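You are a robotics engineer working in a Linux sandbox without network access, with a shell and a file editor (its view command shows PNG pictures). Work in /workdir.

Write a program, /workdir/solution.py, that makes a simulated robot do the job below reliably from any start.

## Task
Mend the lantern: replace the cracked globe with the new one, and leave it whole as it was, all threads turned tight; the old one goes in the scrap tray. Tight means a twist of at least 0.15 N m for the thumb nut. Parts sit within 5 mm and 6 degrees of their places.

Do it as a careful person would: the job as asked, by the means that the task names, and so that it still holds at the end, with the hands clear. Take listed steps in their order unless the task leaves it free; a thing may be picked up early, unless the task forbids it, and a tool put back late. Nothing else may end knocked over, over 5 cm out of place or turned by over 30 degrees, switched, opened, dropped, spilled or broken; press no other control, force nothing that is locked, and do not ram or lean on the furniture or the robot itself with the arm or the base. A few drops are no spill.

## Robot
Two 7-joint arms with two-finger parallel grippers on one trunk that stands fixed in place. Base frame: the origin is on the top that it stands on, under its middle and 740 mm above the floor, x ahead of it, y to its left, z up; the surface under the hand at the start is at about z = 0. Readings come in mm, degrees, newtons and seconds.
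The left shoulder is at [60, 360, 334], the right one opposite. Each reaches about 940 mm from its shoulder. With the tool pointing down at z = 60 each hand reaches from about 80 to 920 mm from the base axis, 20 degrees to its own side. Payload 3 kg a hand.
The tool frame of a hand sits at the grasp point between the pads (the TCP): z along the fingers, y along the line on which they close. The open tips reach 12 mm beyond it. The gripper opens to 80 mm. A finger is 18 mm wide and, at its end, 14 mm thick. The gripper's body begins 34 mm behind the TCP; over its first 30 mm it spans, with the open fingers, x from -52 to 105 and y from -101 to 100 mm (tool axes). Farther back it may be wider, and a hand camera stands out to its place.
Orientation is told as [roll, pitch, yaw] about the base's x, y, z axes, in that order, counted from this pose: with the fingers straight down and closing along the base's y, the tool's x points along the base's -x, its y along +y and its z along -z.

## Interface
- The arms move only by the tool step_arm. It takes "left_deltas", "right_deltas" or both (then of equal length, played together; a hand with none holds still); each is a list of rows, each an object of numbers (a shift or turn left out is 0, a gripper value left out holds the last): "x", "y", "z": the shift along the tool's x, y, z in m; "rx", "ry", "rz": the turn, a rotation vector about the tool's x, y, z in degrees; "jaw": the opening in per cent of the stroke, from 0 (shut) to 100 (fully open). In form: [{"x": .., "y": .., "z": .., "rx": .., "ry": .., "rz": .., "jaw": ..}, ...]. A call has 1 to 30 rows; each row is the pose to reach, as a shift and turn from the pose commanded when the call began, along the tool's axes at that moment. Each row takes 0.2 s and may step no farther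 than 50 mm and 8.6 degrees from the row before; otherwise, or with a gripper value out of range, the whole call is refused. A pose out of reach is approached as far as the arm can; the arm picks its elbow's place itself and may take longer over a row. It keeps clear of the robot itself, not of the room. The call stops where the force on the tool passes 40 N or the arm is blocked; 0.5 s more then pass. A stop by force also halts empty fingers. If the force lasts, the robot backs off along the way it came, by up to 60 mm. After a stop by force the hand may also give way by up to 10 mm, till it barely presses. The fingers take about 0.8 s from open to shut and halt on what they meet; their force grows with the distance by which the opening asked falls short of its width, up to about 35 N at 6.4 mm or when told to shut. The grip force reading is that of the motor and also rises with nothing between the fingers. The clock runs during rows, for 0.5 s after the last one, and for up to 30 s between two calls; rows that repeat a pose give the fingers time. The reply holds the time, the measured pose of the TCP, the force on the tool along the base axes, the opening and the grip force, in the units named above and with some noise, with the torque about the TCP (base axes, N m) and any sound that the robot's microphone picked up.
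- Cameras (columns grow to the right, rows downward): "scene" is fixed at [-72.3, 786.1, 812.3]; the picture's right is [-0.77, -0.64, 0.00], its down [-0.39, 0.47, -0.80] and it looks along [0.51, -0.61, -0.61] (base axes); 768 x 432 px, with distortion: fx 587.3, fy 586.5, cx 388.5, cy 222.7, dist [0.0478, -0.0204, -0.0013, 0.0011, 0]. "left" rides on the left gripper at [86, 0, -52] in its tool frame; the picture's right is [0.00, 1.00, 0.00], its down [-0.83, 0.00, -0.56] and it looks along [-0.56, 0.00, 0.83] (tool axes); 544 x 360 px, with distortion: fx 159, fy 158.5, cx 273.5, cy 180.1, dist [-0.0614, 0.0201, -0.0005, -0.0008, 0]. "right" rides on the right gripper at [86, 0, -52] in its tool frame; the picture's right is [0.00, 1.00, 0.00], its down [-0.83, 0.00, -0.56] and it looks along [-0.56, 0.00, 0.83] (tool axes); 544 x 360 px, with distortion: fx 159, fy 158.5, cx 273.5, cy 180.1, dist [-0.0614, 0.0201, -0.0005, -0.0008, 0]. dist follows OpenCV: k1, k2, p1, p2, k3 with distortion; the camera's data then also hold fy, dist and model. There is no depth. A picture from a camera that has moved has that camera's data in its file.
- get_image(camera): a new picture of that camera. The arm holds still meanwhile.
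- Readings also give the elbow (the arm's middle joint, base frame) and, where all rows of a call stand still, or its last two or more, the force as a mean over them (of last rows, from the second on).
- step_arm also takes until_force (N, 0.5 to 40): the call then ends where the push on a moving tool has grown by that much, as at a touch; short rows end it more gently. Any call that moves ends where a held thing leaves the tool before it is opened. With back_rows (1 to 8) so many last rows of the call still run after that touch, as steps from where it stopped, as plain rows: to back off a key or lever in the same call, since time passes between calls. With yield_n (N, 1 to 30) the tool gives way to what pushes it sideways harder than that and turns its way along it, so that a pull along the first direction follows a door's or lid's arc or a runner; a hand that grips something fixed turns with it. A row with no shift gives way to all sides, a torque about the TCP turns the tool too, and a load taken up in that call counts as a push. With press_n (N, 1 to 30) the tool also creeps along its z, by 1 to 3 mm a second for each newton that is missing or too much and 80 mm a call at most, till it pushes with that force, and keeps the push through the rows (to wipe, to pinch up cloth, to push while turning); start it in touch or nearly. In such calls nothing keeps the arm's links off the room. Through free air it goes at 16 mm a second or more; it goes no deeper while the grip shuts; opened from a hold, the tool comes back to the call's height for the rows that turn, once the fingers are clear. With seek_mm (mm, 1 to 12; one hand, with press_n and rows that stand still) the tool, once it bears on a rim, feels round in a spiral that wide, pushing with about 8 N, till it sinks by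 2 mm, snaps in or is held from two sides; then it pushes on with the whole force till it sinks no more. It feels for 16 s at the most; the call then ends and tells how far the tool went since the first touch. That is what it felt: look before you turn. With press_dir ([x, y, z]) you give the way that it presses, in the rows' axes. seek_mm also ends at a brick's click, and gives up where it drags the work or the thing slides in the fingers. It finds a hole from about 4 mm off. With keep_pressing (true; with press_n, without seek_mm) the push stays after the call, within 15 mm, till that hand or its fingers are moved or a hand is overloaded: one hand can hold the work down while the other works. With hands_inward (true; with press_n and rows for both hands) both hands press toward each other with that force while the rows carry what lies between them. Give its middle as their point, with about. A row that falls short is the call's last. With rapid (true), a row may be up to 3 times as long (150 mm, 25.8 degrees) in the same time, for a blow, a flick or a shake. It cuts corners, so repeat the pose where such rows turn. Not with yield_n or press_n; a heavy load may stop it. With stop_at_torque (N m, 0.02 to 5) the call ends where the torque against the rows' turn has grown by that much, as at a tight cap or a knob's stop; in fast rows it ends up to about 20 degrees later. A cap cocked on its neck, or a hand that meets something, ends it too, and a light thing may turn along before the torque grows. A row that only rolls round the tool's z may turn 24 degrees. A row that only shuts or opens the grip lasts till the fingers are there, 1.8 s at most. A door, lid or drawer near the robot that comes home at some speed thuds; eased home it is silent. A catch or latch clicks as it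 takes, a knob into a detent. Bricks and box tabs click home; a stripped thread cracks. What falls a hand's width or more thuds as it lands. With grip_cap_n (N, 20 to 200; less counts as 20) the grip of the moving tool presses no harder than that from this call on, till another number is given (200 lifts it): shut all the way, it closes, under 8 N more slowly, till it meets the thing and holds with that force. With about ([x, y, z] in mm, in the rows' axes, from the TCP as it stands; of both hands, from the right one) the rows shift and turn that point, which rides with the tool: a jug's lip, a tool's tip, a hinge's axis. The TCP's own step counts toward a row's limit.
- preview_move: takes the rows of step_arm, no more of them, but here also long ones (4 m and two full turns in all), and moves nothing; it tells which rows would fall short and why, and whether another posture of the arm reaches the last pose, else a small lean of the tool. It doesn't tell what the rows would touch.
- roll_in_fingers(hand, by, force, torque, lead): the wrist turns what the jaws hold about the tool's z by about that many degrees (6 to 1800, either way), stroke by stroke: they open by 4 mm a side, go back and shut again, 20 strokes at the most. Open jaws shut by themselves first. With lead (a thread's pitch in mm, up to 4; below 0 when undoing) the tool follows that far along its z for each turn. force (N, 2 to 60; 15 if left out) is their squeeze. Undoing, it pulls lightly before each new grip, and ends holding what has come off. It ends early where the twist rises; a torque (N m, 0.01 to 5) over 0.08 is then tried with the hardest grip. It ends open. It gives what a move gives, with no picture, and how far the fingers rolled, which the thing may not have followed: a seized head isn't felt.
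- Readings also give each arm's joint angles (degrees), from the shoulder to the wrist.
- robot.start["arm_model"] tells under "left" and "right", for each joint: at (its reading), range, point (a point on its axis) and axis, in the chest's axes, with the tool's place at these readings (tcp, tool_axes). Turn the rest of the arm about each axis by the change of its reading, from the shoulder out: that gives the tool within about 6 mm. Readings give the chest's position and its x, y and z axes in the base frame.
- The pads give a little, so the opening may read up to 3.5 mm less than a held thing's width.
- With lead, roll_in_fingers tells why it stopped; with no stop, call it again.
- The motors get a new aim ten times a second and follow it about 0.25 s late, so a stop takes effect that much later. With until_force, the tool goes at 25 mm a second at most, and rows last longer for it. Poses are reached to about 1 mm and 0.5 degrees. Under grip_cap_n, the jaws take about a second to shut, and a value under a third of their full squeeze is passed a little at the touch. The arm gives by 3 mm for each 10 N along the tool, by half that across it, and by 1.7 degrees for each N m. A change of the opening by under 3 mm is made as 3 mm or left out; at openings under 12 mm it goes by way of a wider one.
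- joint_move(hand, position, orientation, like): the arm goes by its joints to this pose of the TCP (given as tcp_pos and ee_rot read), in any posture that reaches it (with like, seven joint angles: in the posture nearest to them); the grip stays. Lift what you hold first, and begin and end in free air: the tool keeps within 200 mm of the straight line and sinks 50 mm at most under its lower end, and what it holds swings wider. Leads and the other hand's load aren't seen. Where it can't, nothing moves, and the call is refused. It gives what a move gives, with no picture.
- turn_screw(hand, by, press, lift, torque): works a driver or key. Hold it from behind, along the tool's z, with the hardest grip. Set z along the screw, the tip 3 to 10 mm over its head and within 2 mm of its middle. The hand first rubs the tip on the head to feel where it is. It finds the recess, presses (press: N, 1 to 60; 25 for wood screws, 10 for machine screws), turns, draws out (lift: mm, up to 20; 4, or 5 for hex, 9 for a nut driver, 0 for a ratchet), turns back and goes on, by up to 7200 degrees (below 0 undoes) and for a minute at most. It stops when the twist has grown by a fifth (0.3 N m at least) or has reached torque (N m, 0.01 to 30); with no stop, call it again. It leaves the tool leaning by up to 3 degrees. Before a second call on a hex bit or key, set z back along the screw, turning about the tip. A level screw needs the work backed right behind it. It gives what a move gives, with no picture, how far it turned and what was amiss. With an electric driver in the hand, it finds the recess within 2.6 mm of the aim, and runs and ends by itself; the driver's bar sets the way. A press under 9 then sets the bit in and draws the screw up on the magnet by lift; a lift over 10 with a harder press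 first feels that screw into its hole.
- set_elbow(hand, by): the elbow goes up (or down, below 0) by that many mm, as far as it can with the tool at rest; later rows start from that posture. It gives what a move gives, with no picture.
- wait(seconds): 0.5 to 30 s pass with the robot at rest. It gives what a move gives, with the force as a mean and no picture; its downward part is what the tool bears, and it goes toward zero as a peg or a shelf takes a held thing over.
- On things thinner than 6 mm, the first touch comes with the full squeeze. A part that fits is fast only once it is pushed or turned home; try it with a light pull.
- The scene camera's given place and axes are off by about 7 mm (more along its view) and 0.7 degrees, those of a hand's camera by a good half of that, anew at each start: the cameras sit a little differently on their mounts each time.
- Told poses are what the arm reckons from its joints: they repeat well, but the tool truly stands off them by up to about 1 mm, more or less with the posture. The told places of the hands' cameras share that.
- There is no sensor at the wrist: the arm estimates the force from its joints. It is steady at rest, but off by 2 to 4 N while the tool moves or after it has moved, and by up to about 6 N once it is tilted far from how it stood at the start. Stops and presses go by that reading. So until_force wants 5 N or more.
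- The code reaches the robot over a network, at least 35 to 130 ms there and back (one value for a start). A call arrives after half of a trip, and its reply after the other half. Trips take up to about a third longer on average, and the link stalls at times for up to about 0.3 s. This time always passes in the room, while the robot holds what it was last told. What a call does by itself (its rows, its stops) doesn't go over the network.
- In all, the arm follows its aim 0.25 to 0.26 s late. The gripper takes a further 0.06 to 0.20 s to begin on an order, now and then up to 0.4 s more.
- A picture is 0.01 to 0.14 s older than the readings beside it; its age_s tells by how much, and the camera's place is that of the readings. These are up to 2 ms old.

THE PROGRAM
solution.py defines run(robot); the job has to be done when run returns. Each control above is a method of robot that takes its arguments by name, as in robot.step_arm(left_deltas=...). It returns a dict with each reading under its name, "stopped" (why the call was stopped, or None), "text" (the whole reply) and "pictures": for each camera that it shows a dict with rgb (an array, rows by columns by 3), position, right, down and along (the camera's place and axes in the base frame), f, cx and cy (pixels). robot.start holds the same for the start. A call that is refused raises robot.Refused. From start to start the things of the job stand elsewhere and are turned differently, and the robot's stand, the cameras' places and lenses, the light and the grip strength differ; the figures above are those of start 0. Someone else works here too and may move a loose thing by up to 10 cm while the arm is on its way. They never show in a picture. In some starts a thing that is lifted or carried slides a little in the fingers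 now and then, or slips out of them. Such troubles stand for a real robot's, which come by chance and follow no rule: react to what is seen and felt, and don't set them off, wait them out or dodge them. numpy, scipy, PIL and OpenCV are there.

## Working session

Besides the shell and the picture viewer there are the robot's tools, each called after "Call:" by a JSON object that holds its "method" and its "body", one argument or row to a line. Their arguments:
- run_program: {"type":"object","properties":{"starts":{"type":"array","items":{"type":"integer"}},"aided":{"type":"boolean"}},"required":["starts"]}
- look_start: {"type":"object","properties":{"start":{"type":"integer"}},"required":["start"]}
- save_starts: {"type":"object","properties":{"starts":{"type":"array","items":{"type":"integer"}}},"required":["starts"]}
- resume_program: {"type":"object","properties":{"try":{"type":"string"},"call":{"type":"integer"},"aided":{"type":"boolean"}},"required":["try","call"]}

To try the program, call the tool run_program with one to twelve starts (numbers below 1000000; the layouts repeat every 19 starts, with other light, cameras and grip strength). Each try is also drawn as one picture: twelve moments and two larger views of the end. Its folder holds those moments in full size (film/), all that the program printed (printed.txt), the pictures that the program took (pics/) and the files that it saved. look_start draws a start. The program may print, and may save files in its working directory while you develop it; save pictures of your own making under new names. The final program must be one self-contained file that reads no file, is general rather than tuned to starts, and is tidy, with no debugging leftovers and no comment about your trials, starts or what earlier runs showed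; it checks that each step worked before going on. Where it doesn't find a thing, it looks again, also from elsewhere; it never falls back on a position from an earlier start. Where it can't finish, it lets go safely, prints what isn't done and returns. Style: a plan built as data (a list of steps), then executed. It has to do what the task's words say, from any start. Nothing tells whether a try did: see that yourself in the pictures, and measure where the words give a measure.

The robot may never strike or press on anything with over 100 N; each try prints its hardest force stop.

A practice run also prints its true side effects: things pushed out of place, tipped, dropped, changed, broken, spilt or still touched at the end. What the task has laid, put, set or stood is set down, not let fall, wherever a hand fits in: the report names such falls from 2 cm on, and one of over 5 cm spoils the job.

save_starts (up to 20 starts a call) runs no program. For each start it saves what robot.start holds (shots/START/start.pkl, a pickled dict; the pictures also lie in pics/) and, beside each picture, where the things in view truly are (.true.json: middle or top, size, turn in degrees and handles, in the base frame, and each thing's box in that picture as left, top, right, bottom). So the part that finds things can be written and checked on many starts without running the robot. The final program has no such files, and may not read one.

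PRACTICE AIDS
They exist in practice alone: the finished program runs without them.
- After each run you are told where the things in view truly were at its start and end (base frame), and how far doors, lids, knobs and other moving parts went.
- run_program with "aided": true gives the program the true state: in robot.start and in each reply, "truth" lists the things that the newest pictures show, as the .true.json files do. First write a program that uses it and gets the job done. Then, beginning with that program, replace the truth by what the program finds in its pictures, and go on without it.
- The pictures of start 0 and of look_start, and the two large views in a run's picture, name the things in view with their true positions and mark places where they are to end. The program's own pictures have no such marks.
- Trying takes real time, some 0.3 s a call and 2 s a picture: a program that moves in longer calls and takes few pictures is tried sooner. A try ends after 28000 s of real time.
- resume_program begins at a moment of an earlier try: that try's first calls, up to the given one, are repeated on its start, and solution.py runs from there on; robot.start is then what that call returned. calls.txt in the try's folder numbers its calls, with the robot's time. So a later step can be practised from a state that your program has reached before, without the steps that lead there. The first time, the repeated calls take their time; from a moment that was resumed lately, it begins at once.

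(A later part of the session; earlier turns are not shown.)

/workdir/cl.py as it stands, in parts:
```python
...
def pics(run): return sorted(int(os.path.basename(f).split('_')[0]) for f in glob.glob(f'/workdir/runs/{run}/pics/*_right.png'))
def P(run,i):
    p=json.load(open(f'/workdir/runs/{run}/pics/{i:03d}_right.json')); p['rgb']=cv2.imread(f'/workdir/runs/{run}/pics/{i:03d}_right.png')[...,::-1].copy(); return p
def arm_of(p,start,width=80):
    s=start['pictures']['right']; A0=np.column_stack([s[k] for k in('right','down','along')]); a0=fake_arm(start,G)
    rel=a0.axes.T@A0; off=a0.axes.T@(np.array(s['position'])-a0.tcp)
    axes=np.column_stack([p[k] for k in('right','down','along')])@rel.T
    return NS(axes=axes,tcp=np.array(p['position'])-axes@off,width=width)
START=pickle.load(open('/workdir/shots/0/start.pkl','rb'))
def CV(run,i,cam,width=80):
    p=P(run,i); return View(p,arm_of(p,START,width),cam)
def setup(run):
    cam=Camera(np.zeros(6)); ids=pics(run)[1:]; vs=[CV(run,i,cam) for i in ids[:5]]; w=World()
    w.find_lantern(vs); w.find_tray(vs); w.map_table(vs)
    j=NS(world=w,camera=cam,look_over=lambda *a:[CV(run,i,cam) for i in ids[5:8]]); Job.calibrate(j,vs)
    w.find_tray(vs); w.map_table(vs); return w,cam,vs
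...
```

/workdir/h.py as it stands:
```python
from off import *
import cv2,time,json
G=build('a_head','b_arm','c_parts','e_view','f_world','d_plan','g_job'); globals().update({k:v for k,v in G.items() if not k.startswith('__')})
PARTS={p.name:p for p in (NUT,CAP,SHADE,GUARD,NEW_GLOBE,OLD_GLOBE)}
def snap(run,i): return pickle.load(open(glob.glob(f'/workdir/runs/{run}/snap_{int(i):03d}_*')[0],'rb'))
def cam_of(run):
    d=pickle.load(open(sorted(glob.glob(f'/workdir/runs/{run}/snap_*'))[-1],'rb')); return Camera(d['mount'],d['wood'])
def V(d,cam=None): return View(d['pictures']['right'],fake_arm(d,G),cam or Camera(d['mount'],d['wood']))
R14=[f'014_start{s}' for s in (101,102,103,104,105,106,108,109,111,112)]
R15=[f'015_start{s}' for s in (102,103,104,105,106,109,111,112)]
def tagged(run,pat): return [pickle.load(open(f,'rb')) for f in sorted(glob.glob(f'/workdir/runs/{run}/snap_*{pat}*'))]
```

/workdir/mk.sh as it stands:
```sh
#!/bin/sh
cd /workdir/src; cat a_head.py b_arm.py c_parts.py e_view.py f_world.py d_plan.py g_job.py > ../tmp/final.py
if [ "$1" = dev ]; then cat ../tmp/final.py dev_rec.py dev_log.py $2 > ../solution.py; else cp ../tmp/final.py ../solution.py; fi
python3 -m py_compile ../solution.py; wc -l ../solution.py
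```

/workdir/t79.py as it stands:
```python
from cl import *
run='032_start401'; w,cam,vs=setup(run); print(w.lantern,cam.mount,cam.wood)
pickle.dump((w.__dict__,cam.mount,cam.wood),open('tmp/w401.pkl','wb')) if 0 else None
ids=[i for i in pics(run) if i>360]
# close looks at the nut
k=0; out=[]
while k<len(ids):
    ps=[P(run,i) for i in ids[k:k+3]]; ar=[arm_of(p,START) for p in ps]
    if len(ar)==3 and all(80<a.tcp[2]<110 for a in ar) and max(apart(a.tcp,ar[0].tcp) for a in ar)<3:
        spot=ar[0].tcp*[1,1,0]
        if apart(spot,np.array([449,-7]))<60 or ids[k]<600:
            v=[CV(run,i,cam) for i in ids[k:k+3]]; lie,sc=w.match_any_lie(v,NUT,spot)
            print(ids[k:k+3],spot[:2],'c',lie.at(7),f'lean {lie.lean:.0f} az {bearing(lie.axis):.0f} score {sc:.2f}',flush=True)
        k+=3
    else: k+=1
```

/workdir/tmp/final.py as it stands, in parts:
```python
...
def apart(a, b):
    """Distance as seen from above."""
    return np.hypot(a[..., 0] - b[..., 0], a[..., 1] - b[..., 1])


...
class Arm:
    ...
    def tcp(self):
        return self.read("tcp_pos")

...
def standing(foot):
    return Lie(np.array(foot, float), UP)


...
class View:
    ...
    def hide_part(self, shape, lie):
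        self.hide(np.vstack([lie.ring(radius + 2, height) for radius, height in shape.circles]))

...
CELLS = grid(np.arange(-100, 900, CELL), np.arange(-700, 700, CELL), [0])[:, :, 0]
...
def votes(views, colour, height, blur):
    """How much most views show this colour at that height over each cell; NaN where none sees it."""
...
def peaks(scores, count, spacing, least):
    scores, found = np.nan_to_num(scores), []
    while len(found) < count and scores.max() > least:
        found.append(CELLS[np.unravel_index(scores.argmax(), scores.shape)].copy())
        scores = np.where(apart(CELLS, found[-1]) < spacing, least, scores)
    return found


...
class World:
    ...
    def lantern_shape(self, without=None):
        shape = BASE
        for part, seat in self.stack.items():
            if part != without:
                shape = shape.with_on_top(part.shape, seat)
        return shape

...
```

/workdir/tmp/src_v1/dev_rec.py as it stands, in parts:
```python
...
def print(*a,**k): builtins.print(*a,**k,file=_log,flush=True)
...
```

View /workdir/tmp/m.png

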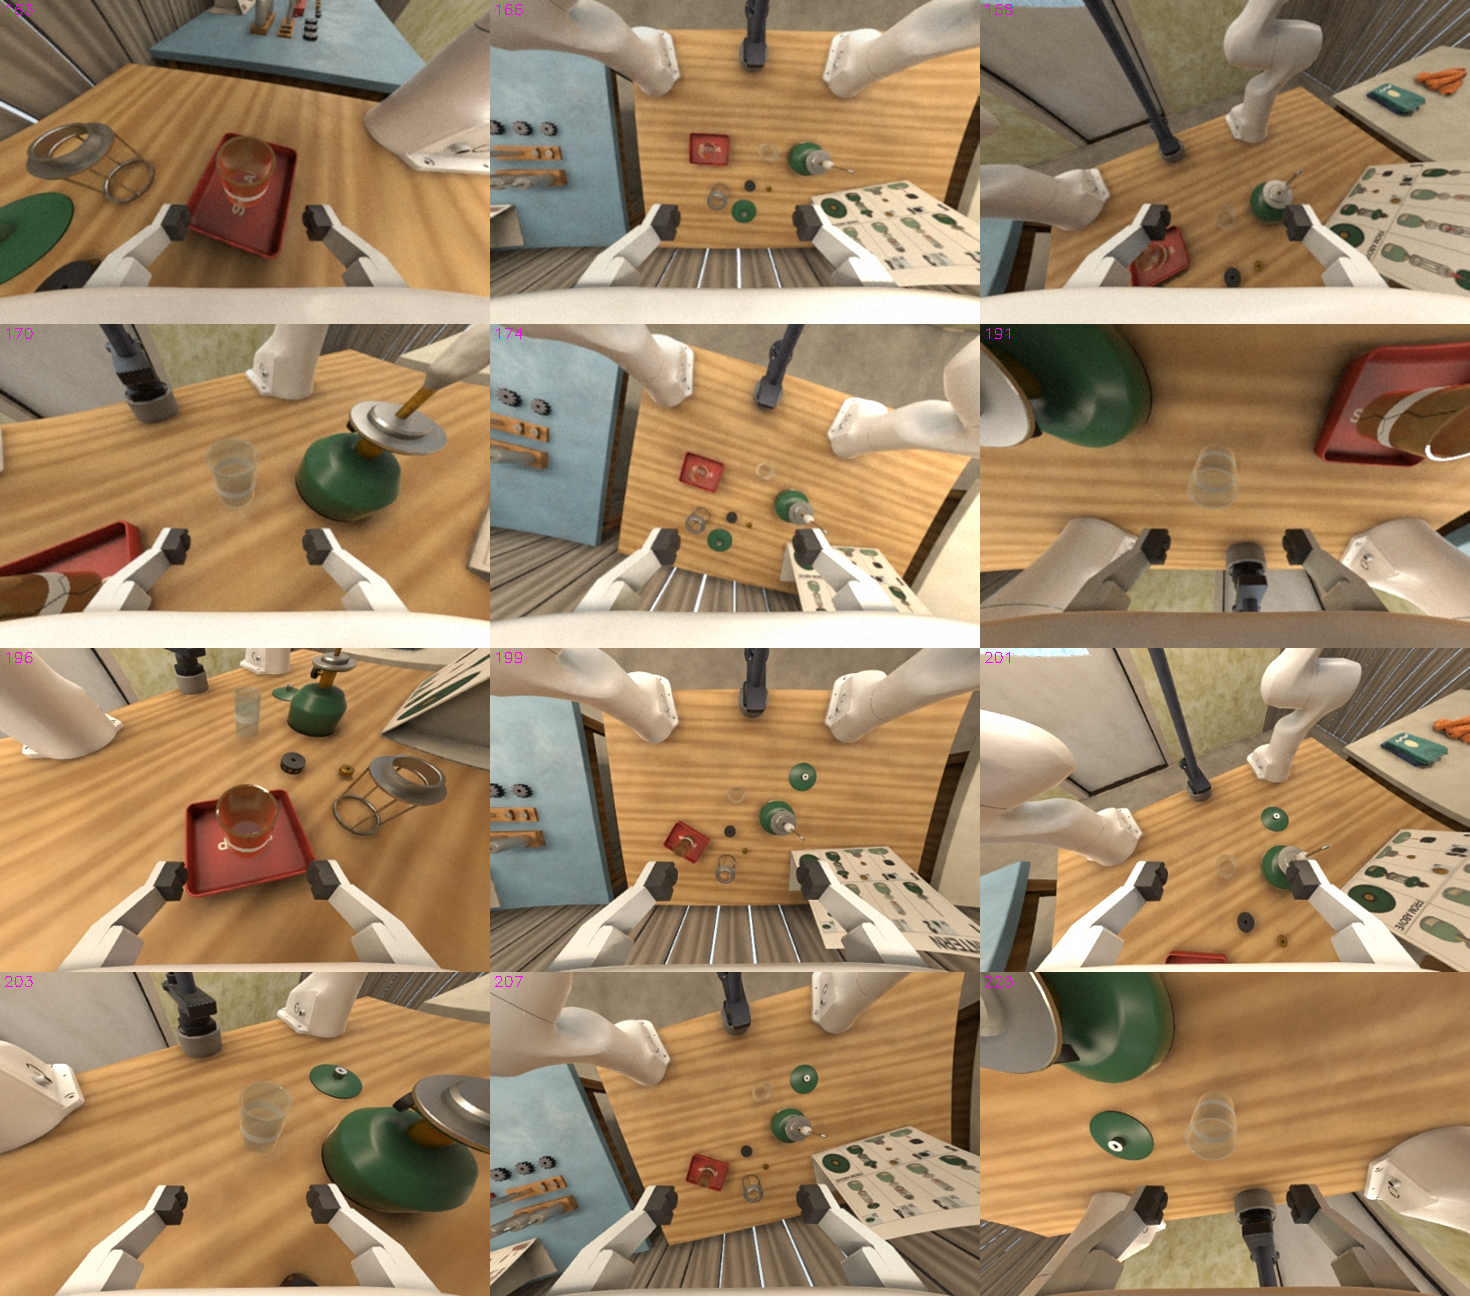

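```bash
cd /workdir; python3 t79.py; python3 cl.py 032_start401 8 4 393:247,140,297,190 451:247,140,297,190 543:247,140,297,190 571:247,140,297,190 609:247,140,297,190 677:247,140,297,190 703:247,140,297,190 722:247,140,297,190 794:247,140,297,190 822:247,140,297,190 841:247,140,297,190 976:247,140,297,190 995:247,140,297,190 1110:247,140,297,190 1165:247,140,297,190 1193:247,140,297,190
```

```text
[294.24 214.17   0.  ] [ 4.74  4.46 -2.17 -0.62 -0.29  0.47] [0.3  0.46]
[393, 395, 398] [568.41   5.38] c [566.94   7.48   6.98] lean 0 az 0 score 0.64
[451, 453, 455] [558.49 -74.09] c [580.99 -65.24   7.  ] lean 0 az 0 score 0.60
[484, 486, 488] [593.05 -91.27] c [580.79 -65.45   7.06] lean 0 az 0 score 0.64
[543, 545, 547] [442.9   -5.03] c [444.58  -4.59   6.96] lean 0 az 0 score 0.63
[571, 573, 575] [443.35  -5.18] c [447.08  -7.91  12.5 ] lean 90 az -45 score 0.52
[609, 611, 614] [453.38 -13.9 ] c [453.32 -11.47   6.96] lean 180 az -0 score 0.65
[677, 679, 681] [447.12  -0.33] c [449.51  -0.74   7.02] lean 0 az 0 score 0.61
[703, 705, 707] [448.27  -0.21] c [452.61  -1.96  12.5 ] lean 90 az -30 score 0.52
[722, 724, 726] [448.64   0.44] c [452.47  -1.81  12.5 ] lean 90 az -30 score 0.52
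[763, 765, 767] [472.5  10.2] c [452.83  -2.05  12.5 ] lean 90 az -30 score 0.50
[794, 796, 798] [443.3  -3.8] c [444.21  -4.75   7.02] lean 0 az 0 score 0.62
[822, 824, 826] [443.37  -5.3 ] c [447.1   -8.03  12.5 ] lean 90 az -45 score 0.53
[841, 843, 845] [442.92  -9.34] c [447.15  -8.07  12.5 ] lean 90 az -45 score 0.52
[893, 895, 897] [438.39 -28.54] c [447.13  -7.77  12.5 ] lean 90 az -45 score 0.52
[976, 978, 980] [443.52  -5.02] c [448.76  -7.25  12.5 ] lean 90 az -45 score 0.52
[995, 997, 999] [443.65  -5.05] c [448.88  -6.79  12.5 ] lean 90 az -45 score 0.52
[1003, 1005, 1007] [467.99 -15.04] c [448.72  -6.77  12.5 ] lean 90 az -45 score 0.50
[1110, 1112, 1114] [442.35  -5.41] c [444.29  -5.13   6.96] lean 0 az 0 score 0.61
[1165, 1167, 1169] [443.12  -3.92] c [444.63  -4.22   7.02] lean 0 az 0 score 0.62
```

View /workdir/tmp/m.png

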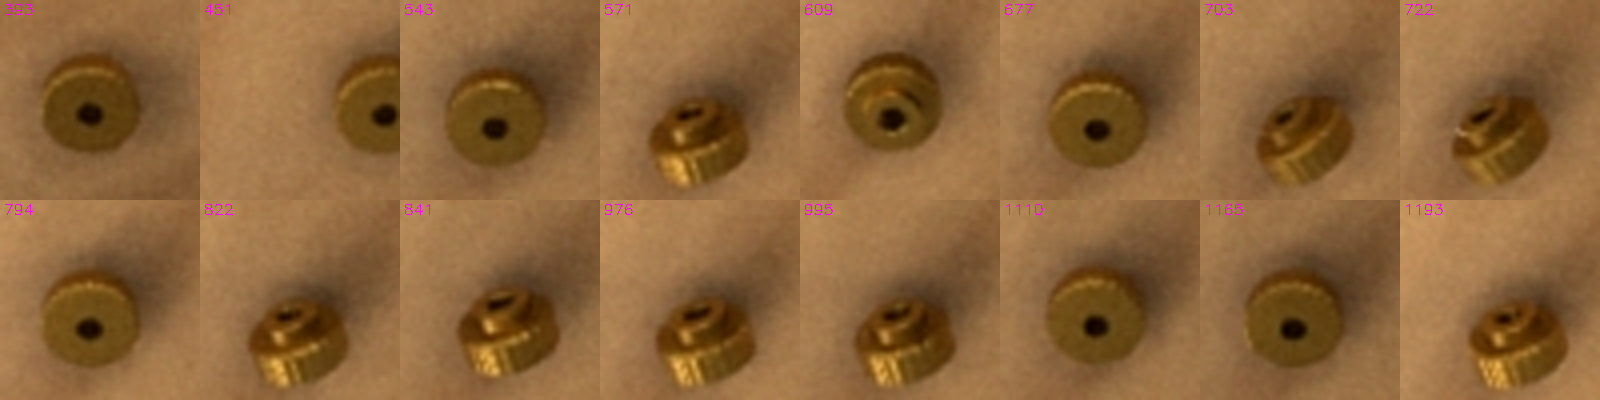

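```bash
cd /workdir; ./mk.sh; awk 'length>120' solution.py; cp solution.py tmp/cand_033.py; md5sum solution.py
```

```text
1622 ../solution.py
11fa3c2cc76cdd701117f18928c542e4  solution.py
```

Call:
{"method": "run_program", "body": {
  "starts": [401,412,413,414,415,416,417,418,419,420,421,422]
}}

```text
start 401: the program ran to its end; ended at 815 s after 314 calls; force stops 0; side effects: none; picture: runs/033_start401/film.png
truly, at the start (base frame, mm): gas lantern base middle [295.0, 213.0, 129.0], turned -104.0 degrees; new globe middle [428.0, 65.0, 41.0], turned 44.0 degrees; globe guard middle [295.0, 213.0, 167.0], turned -104.0 degrees; lantern shade middle [295.0, 213.0, 220.0], turned -104.0 degrees; vent cap middle [295.0, 213.0, 240.0], turned -104.0 degrees; thumb nut middle [295.0, 213.0, 255.0], turned -104.0 degrees; cracked globe middle [295.0, 213.0, 159.0], turned -104.0 degrees; scrap top [220.0, -78.0, 4.0], turned -102.0 degrees; leaflet middle [569.0, 435.0, 133.0], turned -104.0 degrees
truly, at the end (base frame, mm): gas lantern base middle [295.0, 213.0, 129.0], turned -104.0 degrees; new globe middle [294.0, 213.0, 159.0], turned -19.0 degrees; globe guard middle [294.0, 214.0, 167.0], turned -97.0 degrees; lantern shade middle [295.0, 214.0, 219.0], turned -101.0 degrees; vent cap middle [295.0, 214.0, 240.0], turned -103.0 degrees; thumb nut middle [295.0, 213.0, 255.0], turned -67.0 degrees; cracked globe middle [221.0, -79.0, 45.0], turned 16.0 degrees; scrap top [220.0, -78.0, 4.0], turned -102.0 degrees
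move the left arm out of the way
find the lantern, the new globe and the scrap tray
unscrew the thumb nut and set it aside
lift off the vent cap
lift off the shade
lift off the globe guard
put the cracked globe into the scrap tray
fit the new globe
put the globe guard back
put the shade back
put the vent cap back
set the thumb nut on its thread
turn the thumb nut tight
look the work over
The lantern is mended.

start 412: the program ran to its end; ended at 805 s after 305 calls; force stops 0; side effects: none; picture: runs/033_start412/film.png
truly, at the start (base frame, mm): gas lantern base middle [460.0, 137.0, 129.0], turned -83.0 degrees; new globe middle [318.0, -23.0, 41.0], turned 154.0 degrees; globe guard middle [460.0, 137.0, 167.0], turned -83.0 degrees; lantern shade middle [460.0, 137.0, 220.0], turned -83.0 degrees; vent cap middle [460.0, 137.0, 240.0], turned -83.0 degrees; thumb nut middle [460.0, 137.0, 255.0], turned -83.0 degrees; cracked globe middle [460.0, 137.0, 159.0], turned -83.0 degrees; scrap top [279.0, -257.0, 4.0], turned -118.0 degrees
truly, at the end (base frame, mm): gas lantern base middle [460.0, 137.0, 129.0], turned -84.0 degrees; new globe middle [460.0, 137.0, 159.0], turned 124.0 degrees; globe guard middle [460.0, 137.0, 167.0], turned -83.0 degrees; lantern shade middle [460.0, 136.0, 219.0], turned -84.0 degrees; vent cap middle [460.0, 136.0, 240.0], turned -75.0 degrees; thumb nut middle [460.0, 137.0, 255.0], turned -49.0 degrees; cracked globe middle [278.0, -256.0, 45.0], turned -53.0 degrees; scrap top [279.0, -257.0, 4.0], turned -118.0 degrees
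move the left arm out of the way
find the lantern, the new globe and the scrap tray
unscrew the thumb nut and set it aside
lift off the vent cap
lift off the shade
lift off the globe guard
put the cracked globe into the scrap tray
fit the new globe
put the globe guard back
put the shade back
put the vent cap back
set the thumb nut on its thread
turn the thumb nut tight
look the work over
The lantern is mended.

start 413: the program ran to its end; ended at 814 s after 306 calls; force stops 0; side effects: none; picture: runs/033_start413/film.png
truly, at the start (base frame, mm): gas lantern base middle [286.0, 169.0, 129.0], turned -89.0 degrees; new globe middle [457.0, -72.0, 41.0], turned -90.0 degrees; globe guard middle [286.0, 169.0, 167.0], turned -89.0 degrees; lantern shade middle [286.0, 169.0, 220.0], turned -89.0 degrees; vent cap middle [286.0, 169.0, 240.0], turned -89.0 degrees; thumb nut middle [286.0, 169.0, 255.0], turned -89.0 degrees; cracked globe middle [286.0, 169.0, 159.0], turned -89.0 degrees; scrap top [474.0, -221.0, 4.0], turned -70.0 degrees; leaflet middle [624.0, 535.0, 133.0], turned -89.0 degrees
truly, at the end (base frame, mm): gas lantern base middle [286.0, 169.0, 129.0], turned -89.0 degrees; new globe middle [287.0, 169.0, 159.0], turned -90.0 degrees; globe guard middle [286.0, 169.0, 167.0], turned -90.0 degrees; lantern shade middle [286.0, 169.0, 219.0], turned -97.0 degrees; vent cap middle [286.0, 169.0, 240.0], turned -102.0 degrees; thumb nut middle [286.0, 169.0, 255.0], turned -10.0 degrees; cracked globe middle [474.0, -220.0, 45.0], turned -89.0 degrees; scrap top [474.0, -221.0, 4.0], turned -70.0 degrees
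move the left arm out of the way
find the lantern, the new globe and the scrap tray
unscrew the thumb nut and set it aside
lift off the vent cap
lift off the shade
lift off the globe guard
put the cracked globe into the scrap tray
fit the new globe
put the globe guard back
put the shade back
put the vent cap back
set the thumb nut on its thread
turn the thumb nut tight
look the work over
The lantern is mended.

start 414: the program ran to its end; ended at 840 s after 320 calls; force stops 0; side effects: none; picture: runs/033_start414/film.png
truly, at the start (base frame, mm): gas lantern base middle [231.0, 177.0, 129.0], turned -174.0 degrees; new globe middle [358.0, 4.0, 41.0], turned 37.0 degrees; globe guard middle [231.0, 177.0, 167.0], turned -174.0 degrees; lantern shade middle [231.0, 177.0, 220.0], turned -174.0 degrees; vent cap middle [231.0, 177.0, 240.0], turned -174.0 degrees; thumb nut middle [231.0, 177.0, 255.0], turned -174.0 degrees; cracked globe middle [231.0, 177.0, 159.0], turned -174.0 degrees; scrap top [386.0, -185.0, 4.0], turned -117.0 degrees
truly, at the end (base frame, mm): gas lantern base middle [231.0, 177.0, 129.0], turned -174.0 degrees; new globe middle [232.0, 178.0, 159.0], turned 37.0 degrees; globe guard middle [232.0, 178.0, 167.0], turned -174.0 degrees; lantern shade middle [232.0, 177.0, 219.0], turned -173.0 degrees; vent cap middle [232.0, 177.0, 240.0], turned -173.0 degrees; thumb nut middle [231.0, 177.0, 255.0], turned -84.0 degrees; cracked globe middle [389.0, -182.0, 45.0], turned -174.0 degrees; scrap top [386.0, -185.0, 4.0], turned -117.0 degrees
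move the left arm out of the way
find the lantern, the new globe and the scrap tray
unscrew the thumb nut and set it aside
lift off the vent cap
lift off the shade
lift off the globe guard
put the cracked globe into the scrap tray
fit the new globe
put the globe guard back
put the shade back
put the vent cap back
set the thumb nut on its thread
turn the thumb nut tight
look the work over
The lantern is mended.

start 415: the program ran to its end; ended at 808 s after 321 calls; force stops 0; side effects: none; picture: runs/033_start415/film.png
truly, at the start (base frame, mm): gas lantern base middle [493.0, 17.0, 129.0], turned -173.0 degrees; new globe middle [282.0, 74.0, 41.0], turned -107.0 degrees; globe guard middle [493.0, 17.0, 167.0], turned -173.0 degrees; lantern shade middle [493.0, 17.0, 220.0], turned -173.0 degrees; vent cap middle [493.0, 17.0, 240.0], turned -173.0 degrees; thumb nut middle [493.0, 17.0, 255.0], turned -173.0 degrees; cracked globe middle [493.0, 17.0, 159.0], turned -173.0 degrees; scrap top [272.0, -155.0, 4.0], turned -96.0 degrees; leaflet middle [580.0, 362.0, 133.0], turned -77.0 degrees
truly, at the end (base frame, mm): gas lantern base middle [493.0, 17.0, 129.0], turned -173.0 degrees; new globe middle [493.0, 17.0, 159.0], turned -107.0 degrees; globe guard middle [492.0, 18.0, 167.0], turned -173.0 degrees; lantern shade middle [493.0, 17.0, 219.0], turned -173.0 degrees; vent cap middle [493.0, 17.0, 240.0], turned -173.0 degrees; thumb nut middle [493.0, 17.0, 255.0], turned -148.0 degrees; cracked globe middle [275.0, -154.0, 45.0], turned -143.0 degrees; scrap top [272.0, -155.0, 4.0], turned -96.0 degrees
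move the left arm out of the way
find the lantern, the new globe and the scrap tray
unscrew the thumb nut and set it aside
lift off the vent cap
lift off the shade
lift off the globe guard
put the cracked globe into the scrap tray
fit the new globe
put the globe guard back
put the shade back
put the vent cap back
set the thumb nut on its thread
turn the thumb nut tight
look the work over
The lantern is mended.

start 416: the program ran to its end; ended at 830 s after 329 calls; force stops 0; side effects: none; picture: runs/033_start416/film.png
truly, at the start (base frame, mm): gas lantern base middle [206.0, 127.0, 129.0], turned -67.0 degrees; new globe middle [365.0, 150.0, 41.0], turned 117.0 degrees; globe guard middle [206.0, 127.0, 167.0], turned -67.0 degrees; lantern shade middle [206.0, 127.0, 220.0], turned -67.0 degrees; vent cap middle [206.0, 127.0, 240.0], turned -67.0 degrees; thumb nut middle [206.0, 127.0, 255.0], turned -67.0 degrees; cracked globe middle [206.0, 127.0, 159.0], turned -67.0 degrees; scrap top [236.0, -120.0, 4.0], turned -120.0 degrees; leaflet middle [559.0, 375.0, 133.0], turned -86.0 degrees
truly, at the end (base frame, mm): gas lantern base middle [206.0, 127.0, 129.0], turned -67.0 degrees; new globe middle [206.0, 127.0, 159.0], turned 177.0 degrees; globe guard middle [207.0, 128.0, 167.0], turned -66.0 degrees; lantern shade middle [206.0, 128.0, 219.0], turned -67.0 degrees; vent cap middle [206.0, 127.0, 240.0], turned -67.0 degrees; thumb nut middle [206.0, 127.0, 255.0], turned -69.0 degrees; cracked globe middle [239.0, -119.0, 45.0], turned -67.0 degrees; scrap top [236.0, -120.0, 4.0], turned -120.0 degrees
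move the left arm out of the way
find the lantern, the new globe and the scrap tray
unscrew the thumb nut and set it aside
lift off the vent cap
lift off the shade
lift off the globe guard
put the cracked globe into the scrap tray
fit the new globe
put the globe guard back
put the shade back
put the vent cap back
set the thumb nut on its thread
turn the thumb nut tight
look the work over
The lantern is mended.

start 417: the program ran to its end; ended at 861 s after 348 calls; force stops 0; side effects: none; picture: runs/033_start417/film.png
truly, at the start (base frame, mm): gas lantern base middle [329.0, 107.0, 129.0], turned -103.0 degrees; new globe middle [350.0, -44.0, 41.0], turned -66.0 degrees; globe guard middle [329.0, 107.0, 167.0], turned -103.0 degrees; lantern shade middle [329.0, 107.0, 220.0], turned -103.0 degrees; vent cap middle [329.0, 107.0, 240.0], turned -103.0 degrees; thumb nut middle [329.0, 107.0, 255.0], turned -103.0 degrees; cracked globe middle [329.0, 107.0, 159.0], turned -103.0 degrees; scrap top [200.0, -106.0, 4.0], turned 42.0 degrees; leaflet middle [604.0, 459.0, 133.0], turned -88.0 degrees
truly, at the end (base frame, mm): gas lantern base middle [330.0, 107.0, 129.0], turned -103.0 degrees; new globe middle [330.0, 107.0, 159.0], turned -66.0 degrees; globe guard middle [330.0, 107.0, 167.0], turned -104.0 degrees; lantern shade middle [330.0, 106.0, 219.0], turned -98.0 degrees; vent cap middle [330.0, 107.0, 240.0], turned -103.0 degrees; thumb nut middle [330.0, 107.0, 255.0], turned -95.0 degrees; cracked globe middle [205.0, -103.0, 45.0], turned -73.0 degrees
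move the left arm out of the way
find the lantern, the new globe and the scrap tray
unscrew the thumb nut and set it aside
lift off the vent cap
lift off the shade
lift off the globe guard
put the cracked globe into the scrap tray
fit the new globe
put the globe guard back
put the shade back
put the vent cap back
set the thumb nut on its thread
turn the thumb nut tight
look the work over
The lantern is mended.

start 418: the program ran to its end; ended at 882 s after 349 calls; force stops 0; side effects: none; picture: runs/033_start418/film.png
truly, at the start (base frame, mm): gas lantern base middle [409.0, 201.0, 129.0], turned -41.0 degrees; new globe middle [306.0, 54.0, 41.0], turned 50.0 degrees; globe guard middle [409.0, 201.0, 167.0], turned -41.0 degrees; lantern shade middle [409.0, 201.0, 220.0], turned -41.0 degrees; vent cap middle [409.0, 201.0, 240.0], turned -41.0 degrees; thumb nut middle [409.0, 201.0, 255.0], turned -41.0 degrees; cracked globe middle [409.0, 201.0, 159.0], turned -41.0 degrees; scrap top [384.0, -145.0, 4.0], turned -70.0 degrees
truly, at the end (base frame, mm): gas lantern base middle [409.0, 201.0, 129.0], turned -41.0 degrees; new globe middle [408.0, 202.0, 159.0], turned -10.0 degrees; globe guard middle [410.0, 203.0, 167.0], turned -42.0 degrees; lantern shade middle [409.0, 202.0, 219.0], turned -38.0 degrees; vent cap middle [409.0, 202.0, 240.0], turned -41.0 degrees; thumb nut middle [409.0, 201.0, 255.0], turned -86.0 degrees; cracked globe middle [386.0, -144.0, 45.0], turned -131.0 degrees; scrap top [384.0, -145.0, 4.0], turned -70.0 degrees
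move the left arm out of the way
find the lantern, the new globe and the scrap tray
unscrew the thumb nut and set it aside
lift off the vent cap
lift off the shade
lift off the globe guard
put the cracked globe into the scrap tray
fit the new globe
put the globe guard back
put the shade back
  trouble: the lantern shade has moved
  trouble: the lantern shade has moved
put the vent cap back
set the thumb nut on its thread
turn the thumb nut tight
look the work over
The lantern is mended.

start 419: the program ran to its end; ended at 867 s after 335 calls; force stops 0; side effects: none; picture: runs/033_start419/film.png
truly, at the start (base frame, mm): gas lantern base middle [367.0, 207.0, 129.0], turned -105.0 degrees; new globe middle [338.0, 56.0, 41.0], turned -70.0 degrees; globe guard middle [367.0, 207.0, 167.0], turned -105.0 degrees; lantern shade middle [367.0, 207.0, 220.0], turned -105.0 degrees; vent cap middle [367.0, 207.0, 240.0], turned -105.0 degrees; thumb nut middle [367.0, 207.0, 255.0], turned -105.0 degrees; cracked globe middle [367.0, 207.0, 159.0], turned -105.0 degrees; scrap top [332.0, -159.0, 4.0], turned -93.0 degrees; leaflet middle [590.0, 479.0, 133.0], turned -80.0 degrees
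truly, at the end (base frame, mm): gas lantern base middle [367.0, 207.0, 129.0], turned -105.0 degrees; new globe middle [367.0, 208.0, 159.0], turned -97.0 degrees; globe guard middle [367.0, 208.0, 167.0], turned -100.0 degrees; lantern shade middle [366.0, 207.0, 219.0], turned -98.0 degrees; vent cap middle [367.0, 208.0, 240.0], turned -86.0 degrees; thumb nut middle [367.0, 207.0, 255.0], turned -155.0 degrees; cracked globe middle [335.0, -156.0, 45.0], turned 165.0 degrees; scrap top [332.0, -159.0, 4.0], turned -93.0 degrees
move the left arm out of the way
find the lantern, the new globe and the scrap tray
unscrew the thumb nut and set it aside
lift off the vent cap
lift off the shade
lift off the globe guard
put the cracked globe into the scrap tray
fit the new globe
put the globe guard back
put the shade back
  trouble: the lantern shade is not in sight
put the vent cap back
set the thumb nut on its thread
turn the thumb nut tight
look the work over
The lantern is mended.

start 420: the program ran to its end; ended at 874 s after 356 calls; force stops 0; side effects: none; picture: runs/033_start420/film.png
truly, at the start (base frame, mm): gas lantern base middle [295.0, 214.0, 129.0], turned -104.0 degrees; new globe middle [428.0, 65.0, 41.0], turned 44.0 degrees; globe guard middle [295.0, 214.0, 167.0], turned -104.0 degrees; lantern shade middle [295.0, 214.0, 220.0], turned -104.0 degrees; vent cap middle [295.0, 214.0, 240.0], turned -104.0 degrees; thumb nut middle [295.0, 214.0, 255.0], turned -104.0 degrees; cracked globe middle [295.0, 214.0, 159.0], turned -104.0 degrees; leaflet middle [569.0, 435.0, 133.0], turned -104.0 degrees
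truly, at the end (base frame, mm): gas lantern base middle [295.0, 214.0, 129.0], turned -104.0 degrees; new globe middle [295.0, 214.0, 159.0], turned 73.0 degrees; globe guard middle [296.0, 215.0, 167.0], turned -104.0 degrees; lantern shade middle [295.0, 214.0, 219.0], turned -97.0 degrees; vent cap middle [295.0, 214.0, 240.0], turned -103.0 degrees; thumb nut middle [295.0, 214.0, 255.0], turned -82.0 degrees; cracked globe middle [225.0, -79.0, 45.0], turned -44.0 degrees
move the left arm out of the way
find the lantern, the new globe and the scrap tray
unscrew the thumb nut and set it aside
lift off the vent cap
lift off the shade
lift off the globe guard
put the cracked globe into the scrap tray
fit the new globe
put the globe guard back
put the shade back
put the vent cap back
set the thumb nut on its thread
turn the thumb nut tight
look the work over
The lantern is mended.

start 421: the program ran to its end; ended at 823 s after 325 calls; force stops 0; side effects: none; picture: runs/033_start421/film.png
truly, at the start (base frame, mm): gas lantern base middle [372.0, 127.0, 129.0], turned -133.0 degrees; new globe middle [416.0, -21.0, 41.0], turned 158.0 degrees; globe guard middle [372.0, 127.0, 167.0], turned -133.0 degrees; lantern shade middle [372.0, 127.0, 220.0], turned -133.0 degrees; vent cap middle [372.0, 127.0, 240.0], turned -133.0 degrees; thumb nut middle [372.0, 127.0, 255.0], turned -133.0 degrees; cracked globe middle [372.0, 127.0, 159.0], turned -133.0 degrees; scrap top [433.0, -263.0, 4.0], turned -92.0 degrees; leaflet middle [645.0, 388.0, 133.0], turned -97.0 degrees
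truly, at the end (base frame, mm): gas lantern base middle [372.0, 127.0, 129.0], turned -133.0 degrees; new globe middle [372.0, 128.0, 159.0], turned 98.0 degrees; globe guard middle [372.0, 128.0, 167.0], turned -133.0 degrees; lantern shade middle [371.0, 128.0, 219.0], turned -134.0 degrees; vent cap middle [372.0, 128.0, 240.0], turned -134.0 degrees; thumb nut middle [372.0, 127.0, 255.0], turned -103.0 degrees; cracked globe middle [436.0, -262.0, 45.0], turned -133.0 degrees; scrap top [433.0, -263.0, 4.0], turned -92.0 degrees
move the left arm out of the way
find the lantern, the new globe and the scrap tray
unscrew the thumb nut and set it aside
lift off the vent cap
lift off the shade
lift off the globe guard
put the cracked globe into the scrap tray
fit the new globe
put the globe guard back
put the shade back
put the vent cap back
set the thumb nut on its thread
turn the thumb nut tight
look the work over
The lantern is mended.

start 422: the program ran to its end; ended at 791 s after 314 calls; force stops 0; side effects: none; picture: runs/033_start422/film.png
truly, at the start (base frame, mm): gas lantern base middle [410.0, 90.0, 129.0], turned -98.0 degrees; new globe middle [320.0, -60.0, 41.0], turned 0.0 degrees; globe guard middle [410.0, 90.0, 167.0], turned -98.0 degrees; lantern shade middle [410.0, 90.0, 220.0], turned -98.0 degrees; vent cap middle [410.0, 90.0, 240.0], turned -98.0 degrees; thumb nut middle [410.0, 90.0, 255.0], turned -98.0 degrees; cracked globe middle [410.0, 90.0, 159.0], turned -98.0 degrees; scrap top [513.0, -257.0, 4.0], turned -123.0 degrees; leaflet middle [649.0, 380.0, 133.0], turned -88.0 degrees
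truly, at the end (base frame, mm): gas lantern base middle [410.0, 89.0, 129.0], turned -98.0 degrees; new globe middle [410.0, 89.0, 159.0], turned -31.0 degrees; globe guard middle [410.0, 88.0, 167.0], turned -98.0 degrees; lantern shade middle [409.0, 89.0, 219.0], turned -97.0 degrees; vent cap middle [410.0, 89.0, 240.0], turned -98.0 degrees; thumb nut middle [410.0, 89.0, 255.0], turned -115.0 degrees; cracked globe middle [512.0, -259.0, 45.0], turned -158.0 degrees; scrap top [513.0, -257.0, 4.0], turned -123.0 degrees
move the left arm out of the way
find the lantern, the new globe and the scrap tray
unscrew the thumb nut and set it aside
lift off the vent cap
lift off the shade
lift off the globe guard
put the cracked globe into the scrap tray
fit the new globe
put the globe guard back
put the shade back
put the vent cap back
set the thumb nut on its thread
turn the thumb nut tight
look the work over
The lantern is mended.
```

```bash
cd /workdir; cat > t85.py <<'E'
from cl import *
for run in ('033_start418','033_start419'):
    w,cam,vs=setup(run); ids=[i for i in pics(run) if 205<i<300]; print(run,w.lantern)
    for i in ids:
        v=CV(run,i,cam); v.hide_part(w.lantern_shape(),standing(w.lantern)); a=arm_of(P(run,i),START)
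        m=votes([v],'green',6,20); m[apart(CELLS,w.lantern)<110]=0; m[w.free<40]=0; p=peaks(m,1,70,0.5)
        print('  ',i,a.tcp.round(),p and p[0][:2])
E
python3 t85.py; ls runs/033_start417/film; python3 - <<'E'
import cv2,numpy as np
ims=[]
for s in (417,418,419,420,421,422):
    im=cv2.imread(f'/workdir/runs/033_start{s}/film.png')[600:,:]; im=cv2.resize(im,None,fx=.7,fy=.7,interpolation=cv2.INTER_AREA); cv2.putText(im,str(s),(3,14),0,.5,(255,255,255),1); ims.append(im)
cv2.imwrite('/workdir/tmp/m.png',np.vstack([np.hstack(ims[i:i+2]) for i in (0,2,4)]))
E
```

```text
033_start418 [408.   201.83   0.  ]
   214 [406. 205. 385.] [555.  30.]
   224 [341. 204. 249.] [555.  40.]
   228 [349. -60. 480.] [550.  10.]
   230 [563.  16. 399.] [580.  25.]
   232 [563.  16.  96.] [565.  35.]
   234 [560.  15.  64.] [550. -10.]
   238 [319. -31. 480.] [525. -50.]
   240 [ 299. -241.  430.] [525. -60.]
   242 [ 591. -300.  430.] [560. -60.]
   244 [568.  21. 430.] [560. -45.]
   246 [288. 179. 430.] []
   249 [349. -61. 480.] [525. -55.]
   251 [544. -28. 400.] [555. -40.]
   253 [544. -28.  96.] [545. -35.]
   257 [ 358. -100.  480.] [525. -55.]
   259 [ 338. -310.  430.] [530. -55.]
   261 [ 630. -370.  430.] [550. -60.]
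   263 [608. -49. 430.] [560. -45.]
   265 [328. 110. 430.] [525. -40.]
   268 [349. -60. 480.] [525. -55.]
   270 [536. -50. 399.] [555. -40.]
   272 [535. -50.  95.] [545. -35.]
   274 [536. -49.  65.] [540. -30.]
   278 [406. 202. 310.] [550.   5.]
   287 [406. 201. 303.] []
   290 [349. -60. 480.] []
   293 [223. 181. 400.] []
   295 [223. 182.  84.] []
   297 [224. 181.  54.] []
033_start419 [367.12 207.04   0.  ]
   208 [365. 208. 385.] [575. -25.]
   219 [304. 192. 250.] [580. -25.]
   222 [350. -61. 480.] [580. -35.]
   224 [597. -34. 399.] [620. -40.]
   227 [598. -34.  96.] [620. -40.]
   229 [597. -31.  64.] [640.  15.]
   233 [321. -31. 480.] [600.  20.]
   235 [ 300. -241.  430.] [605.  15.]
   237 [ 592. -300.  429.] [630.  10.]
   239 [570.  20. 430.] [625.  35.]
   241 [291. 179. 429.] [595.  10.]
   245 [620.  17. 104.] [600.  20.]
   247 [622.  20. 104.] [635.  10.]
   249 [622.  21. 104.] [650.  20.]
   252 [351. -61. 480.] [600.  20.]
   254 [618.  24. 400.] [640.  20.]
   256 [620.  23.  95.] [640.  15.]
   258 [618.  23.  66.] [635.  10.]
   267 [368. 207. 310.] [130. 225.]
   276 [368. 208. 304.] []
   279 [351. -61. 481.] []
   281 [488.  10. 400.] []
   284 [489.  10.  85.] []
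   286 [487.  10.  54.] []
   294 [367. 206. 300.] []
00_0s.png
01_25s.png
02_55s.png
03_79s.png
04_264s.png
05_309s.png
06_366s.png
07_429s.png
08_502s.png
09_593s.png
10_731s.png
11_861s.png
```

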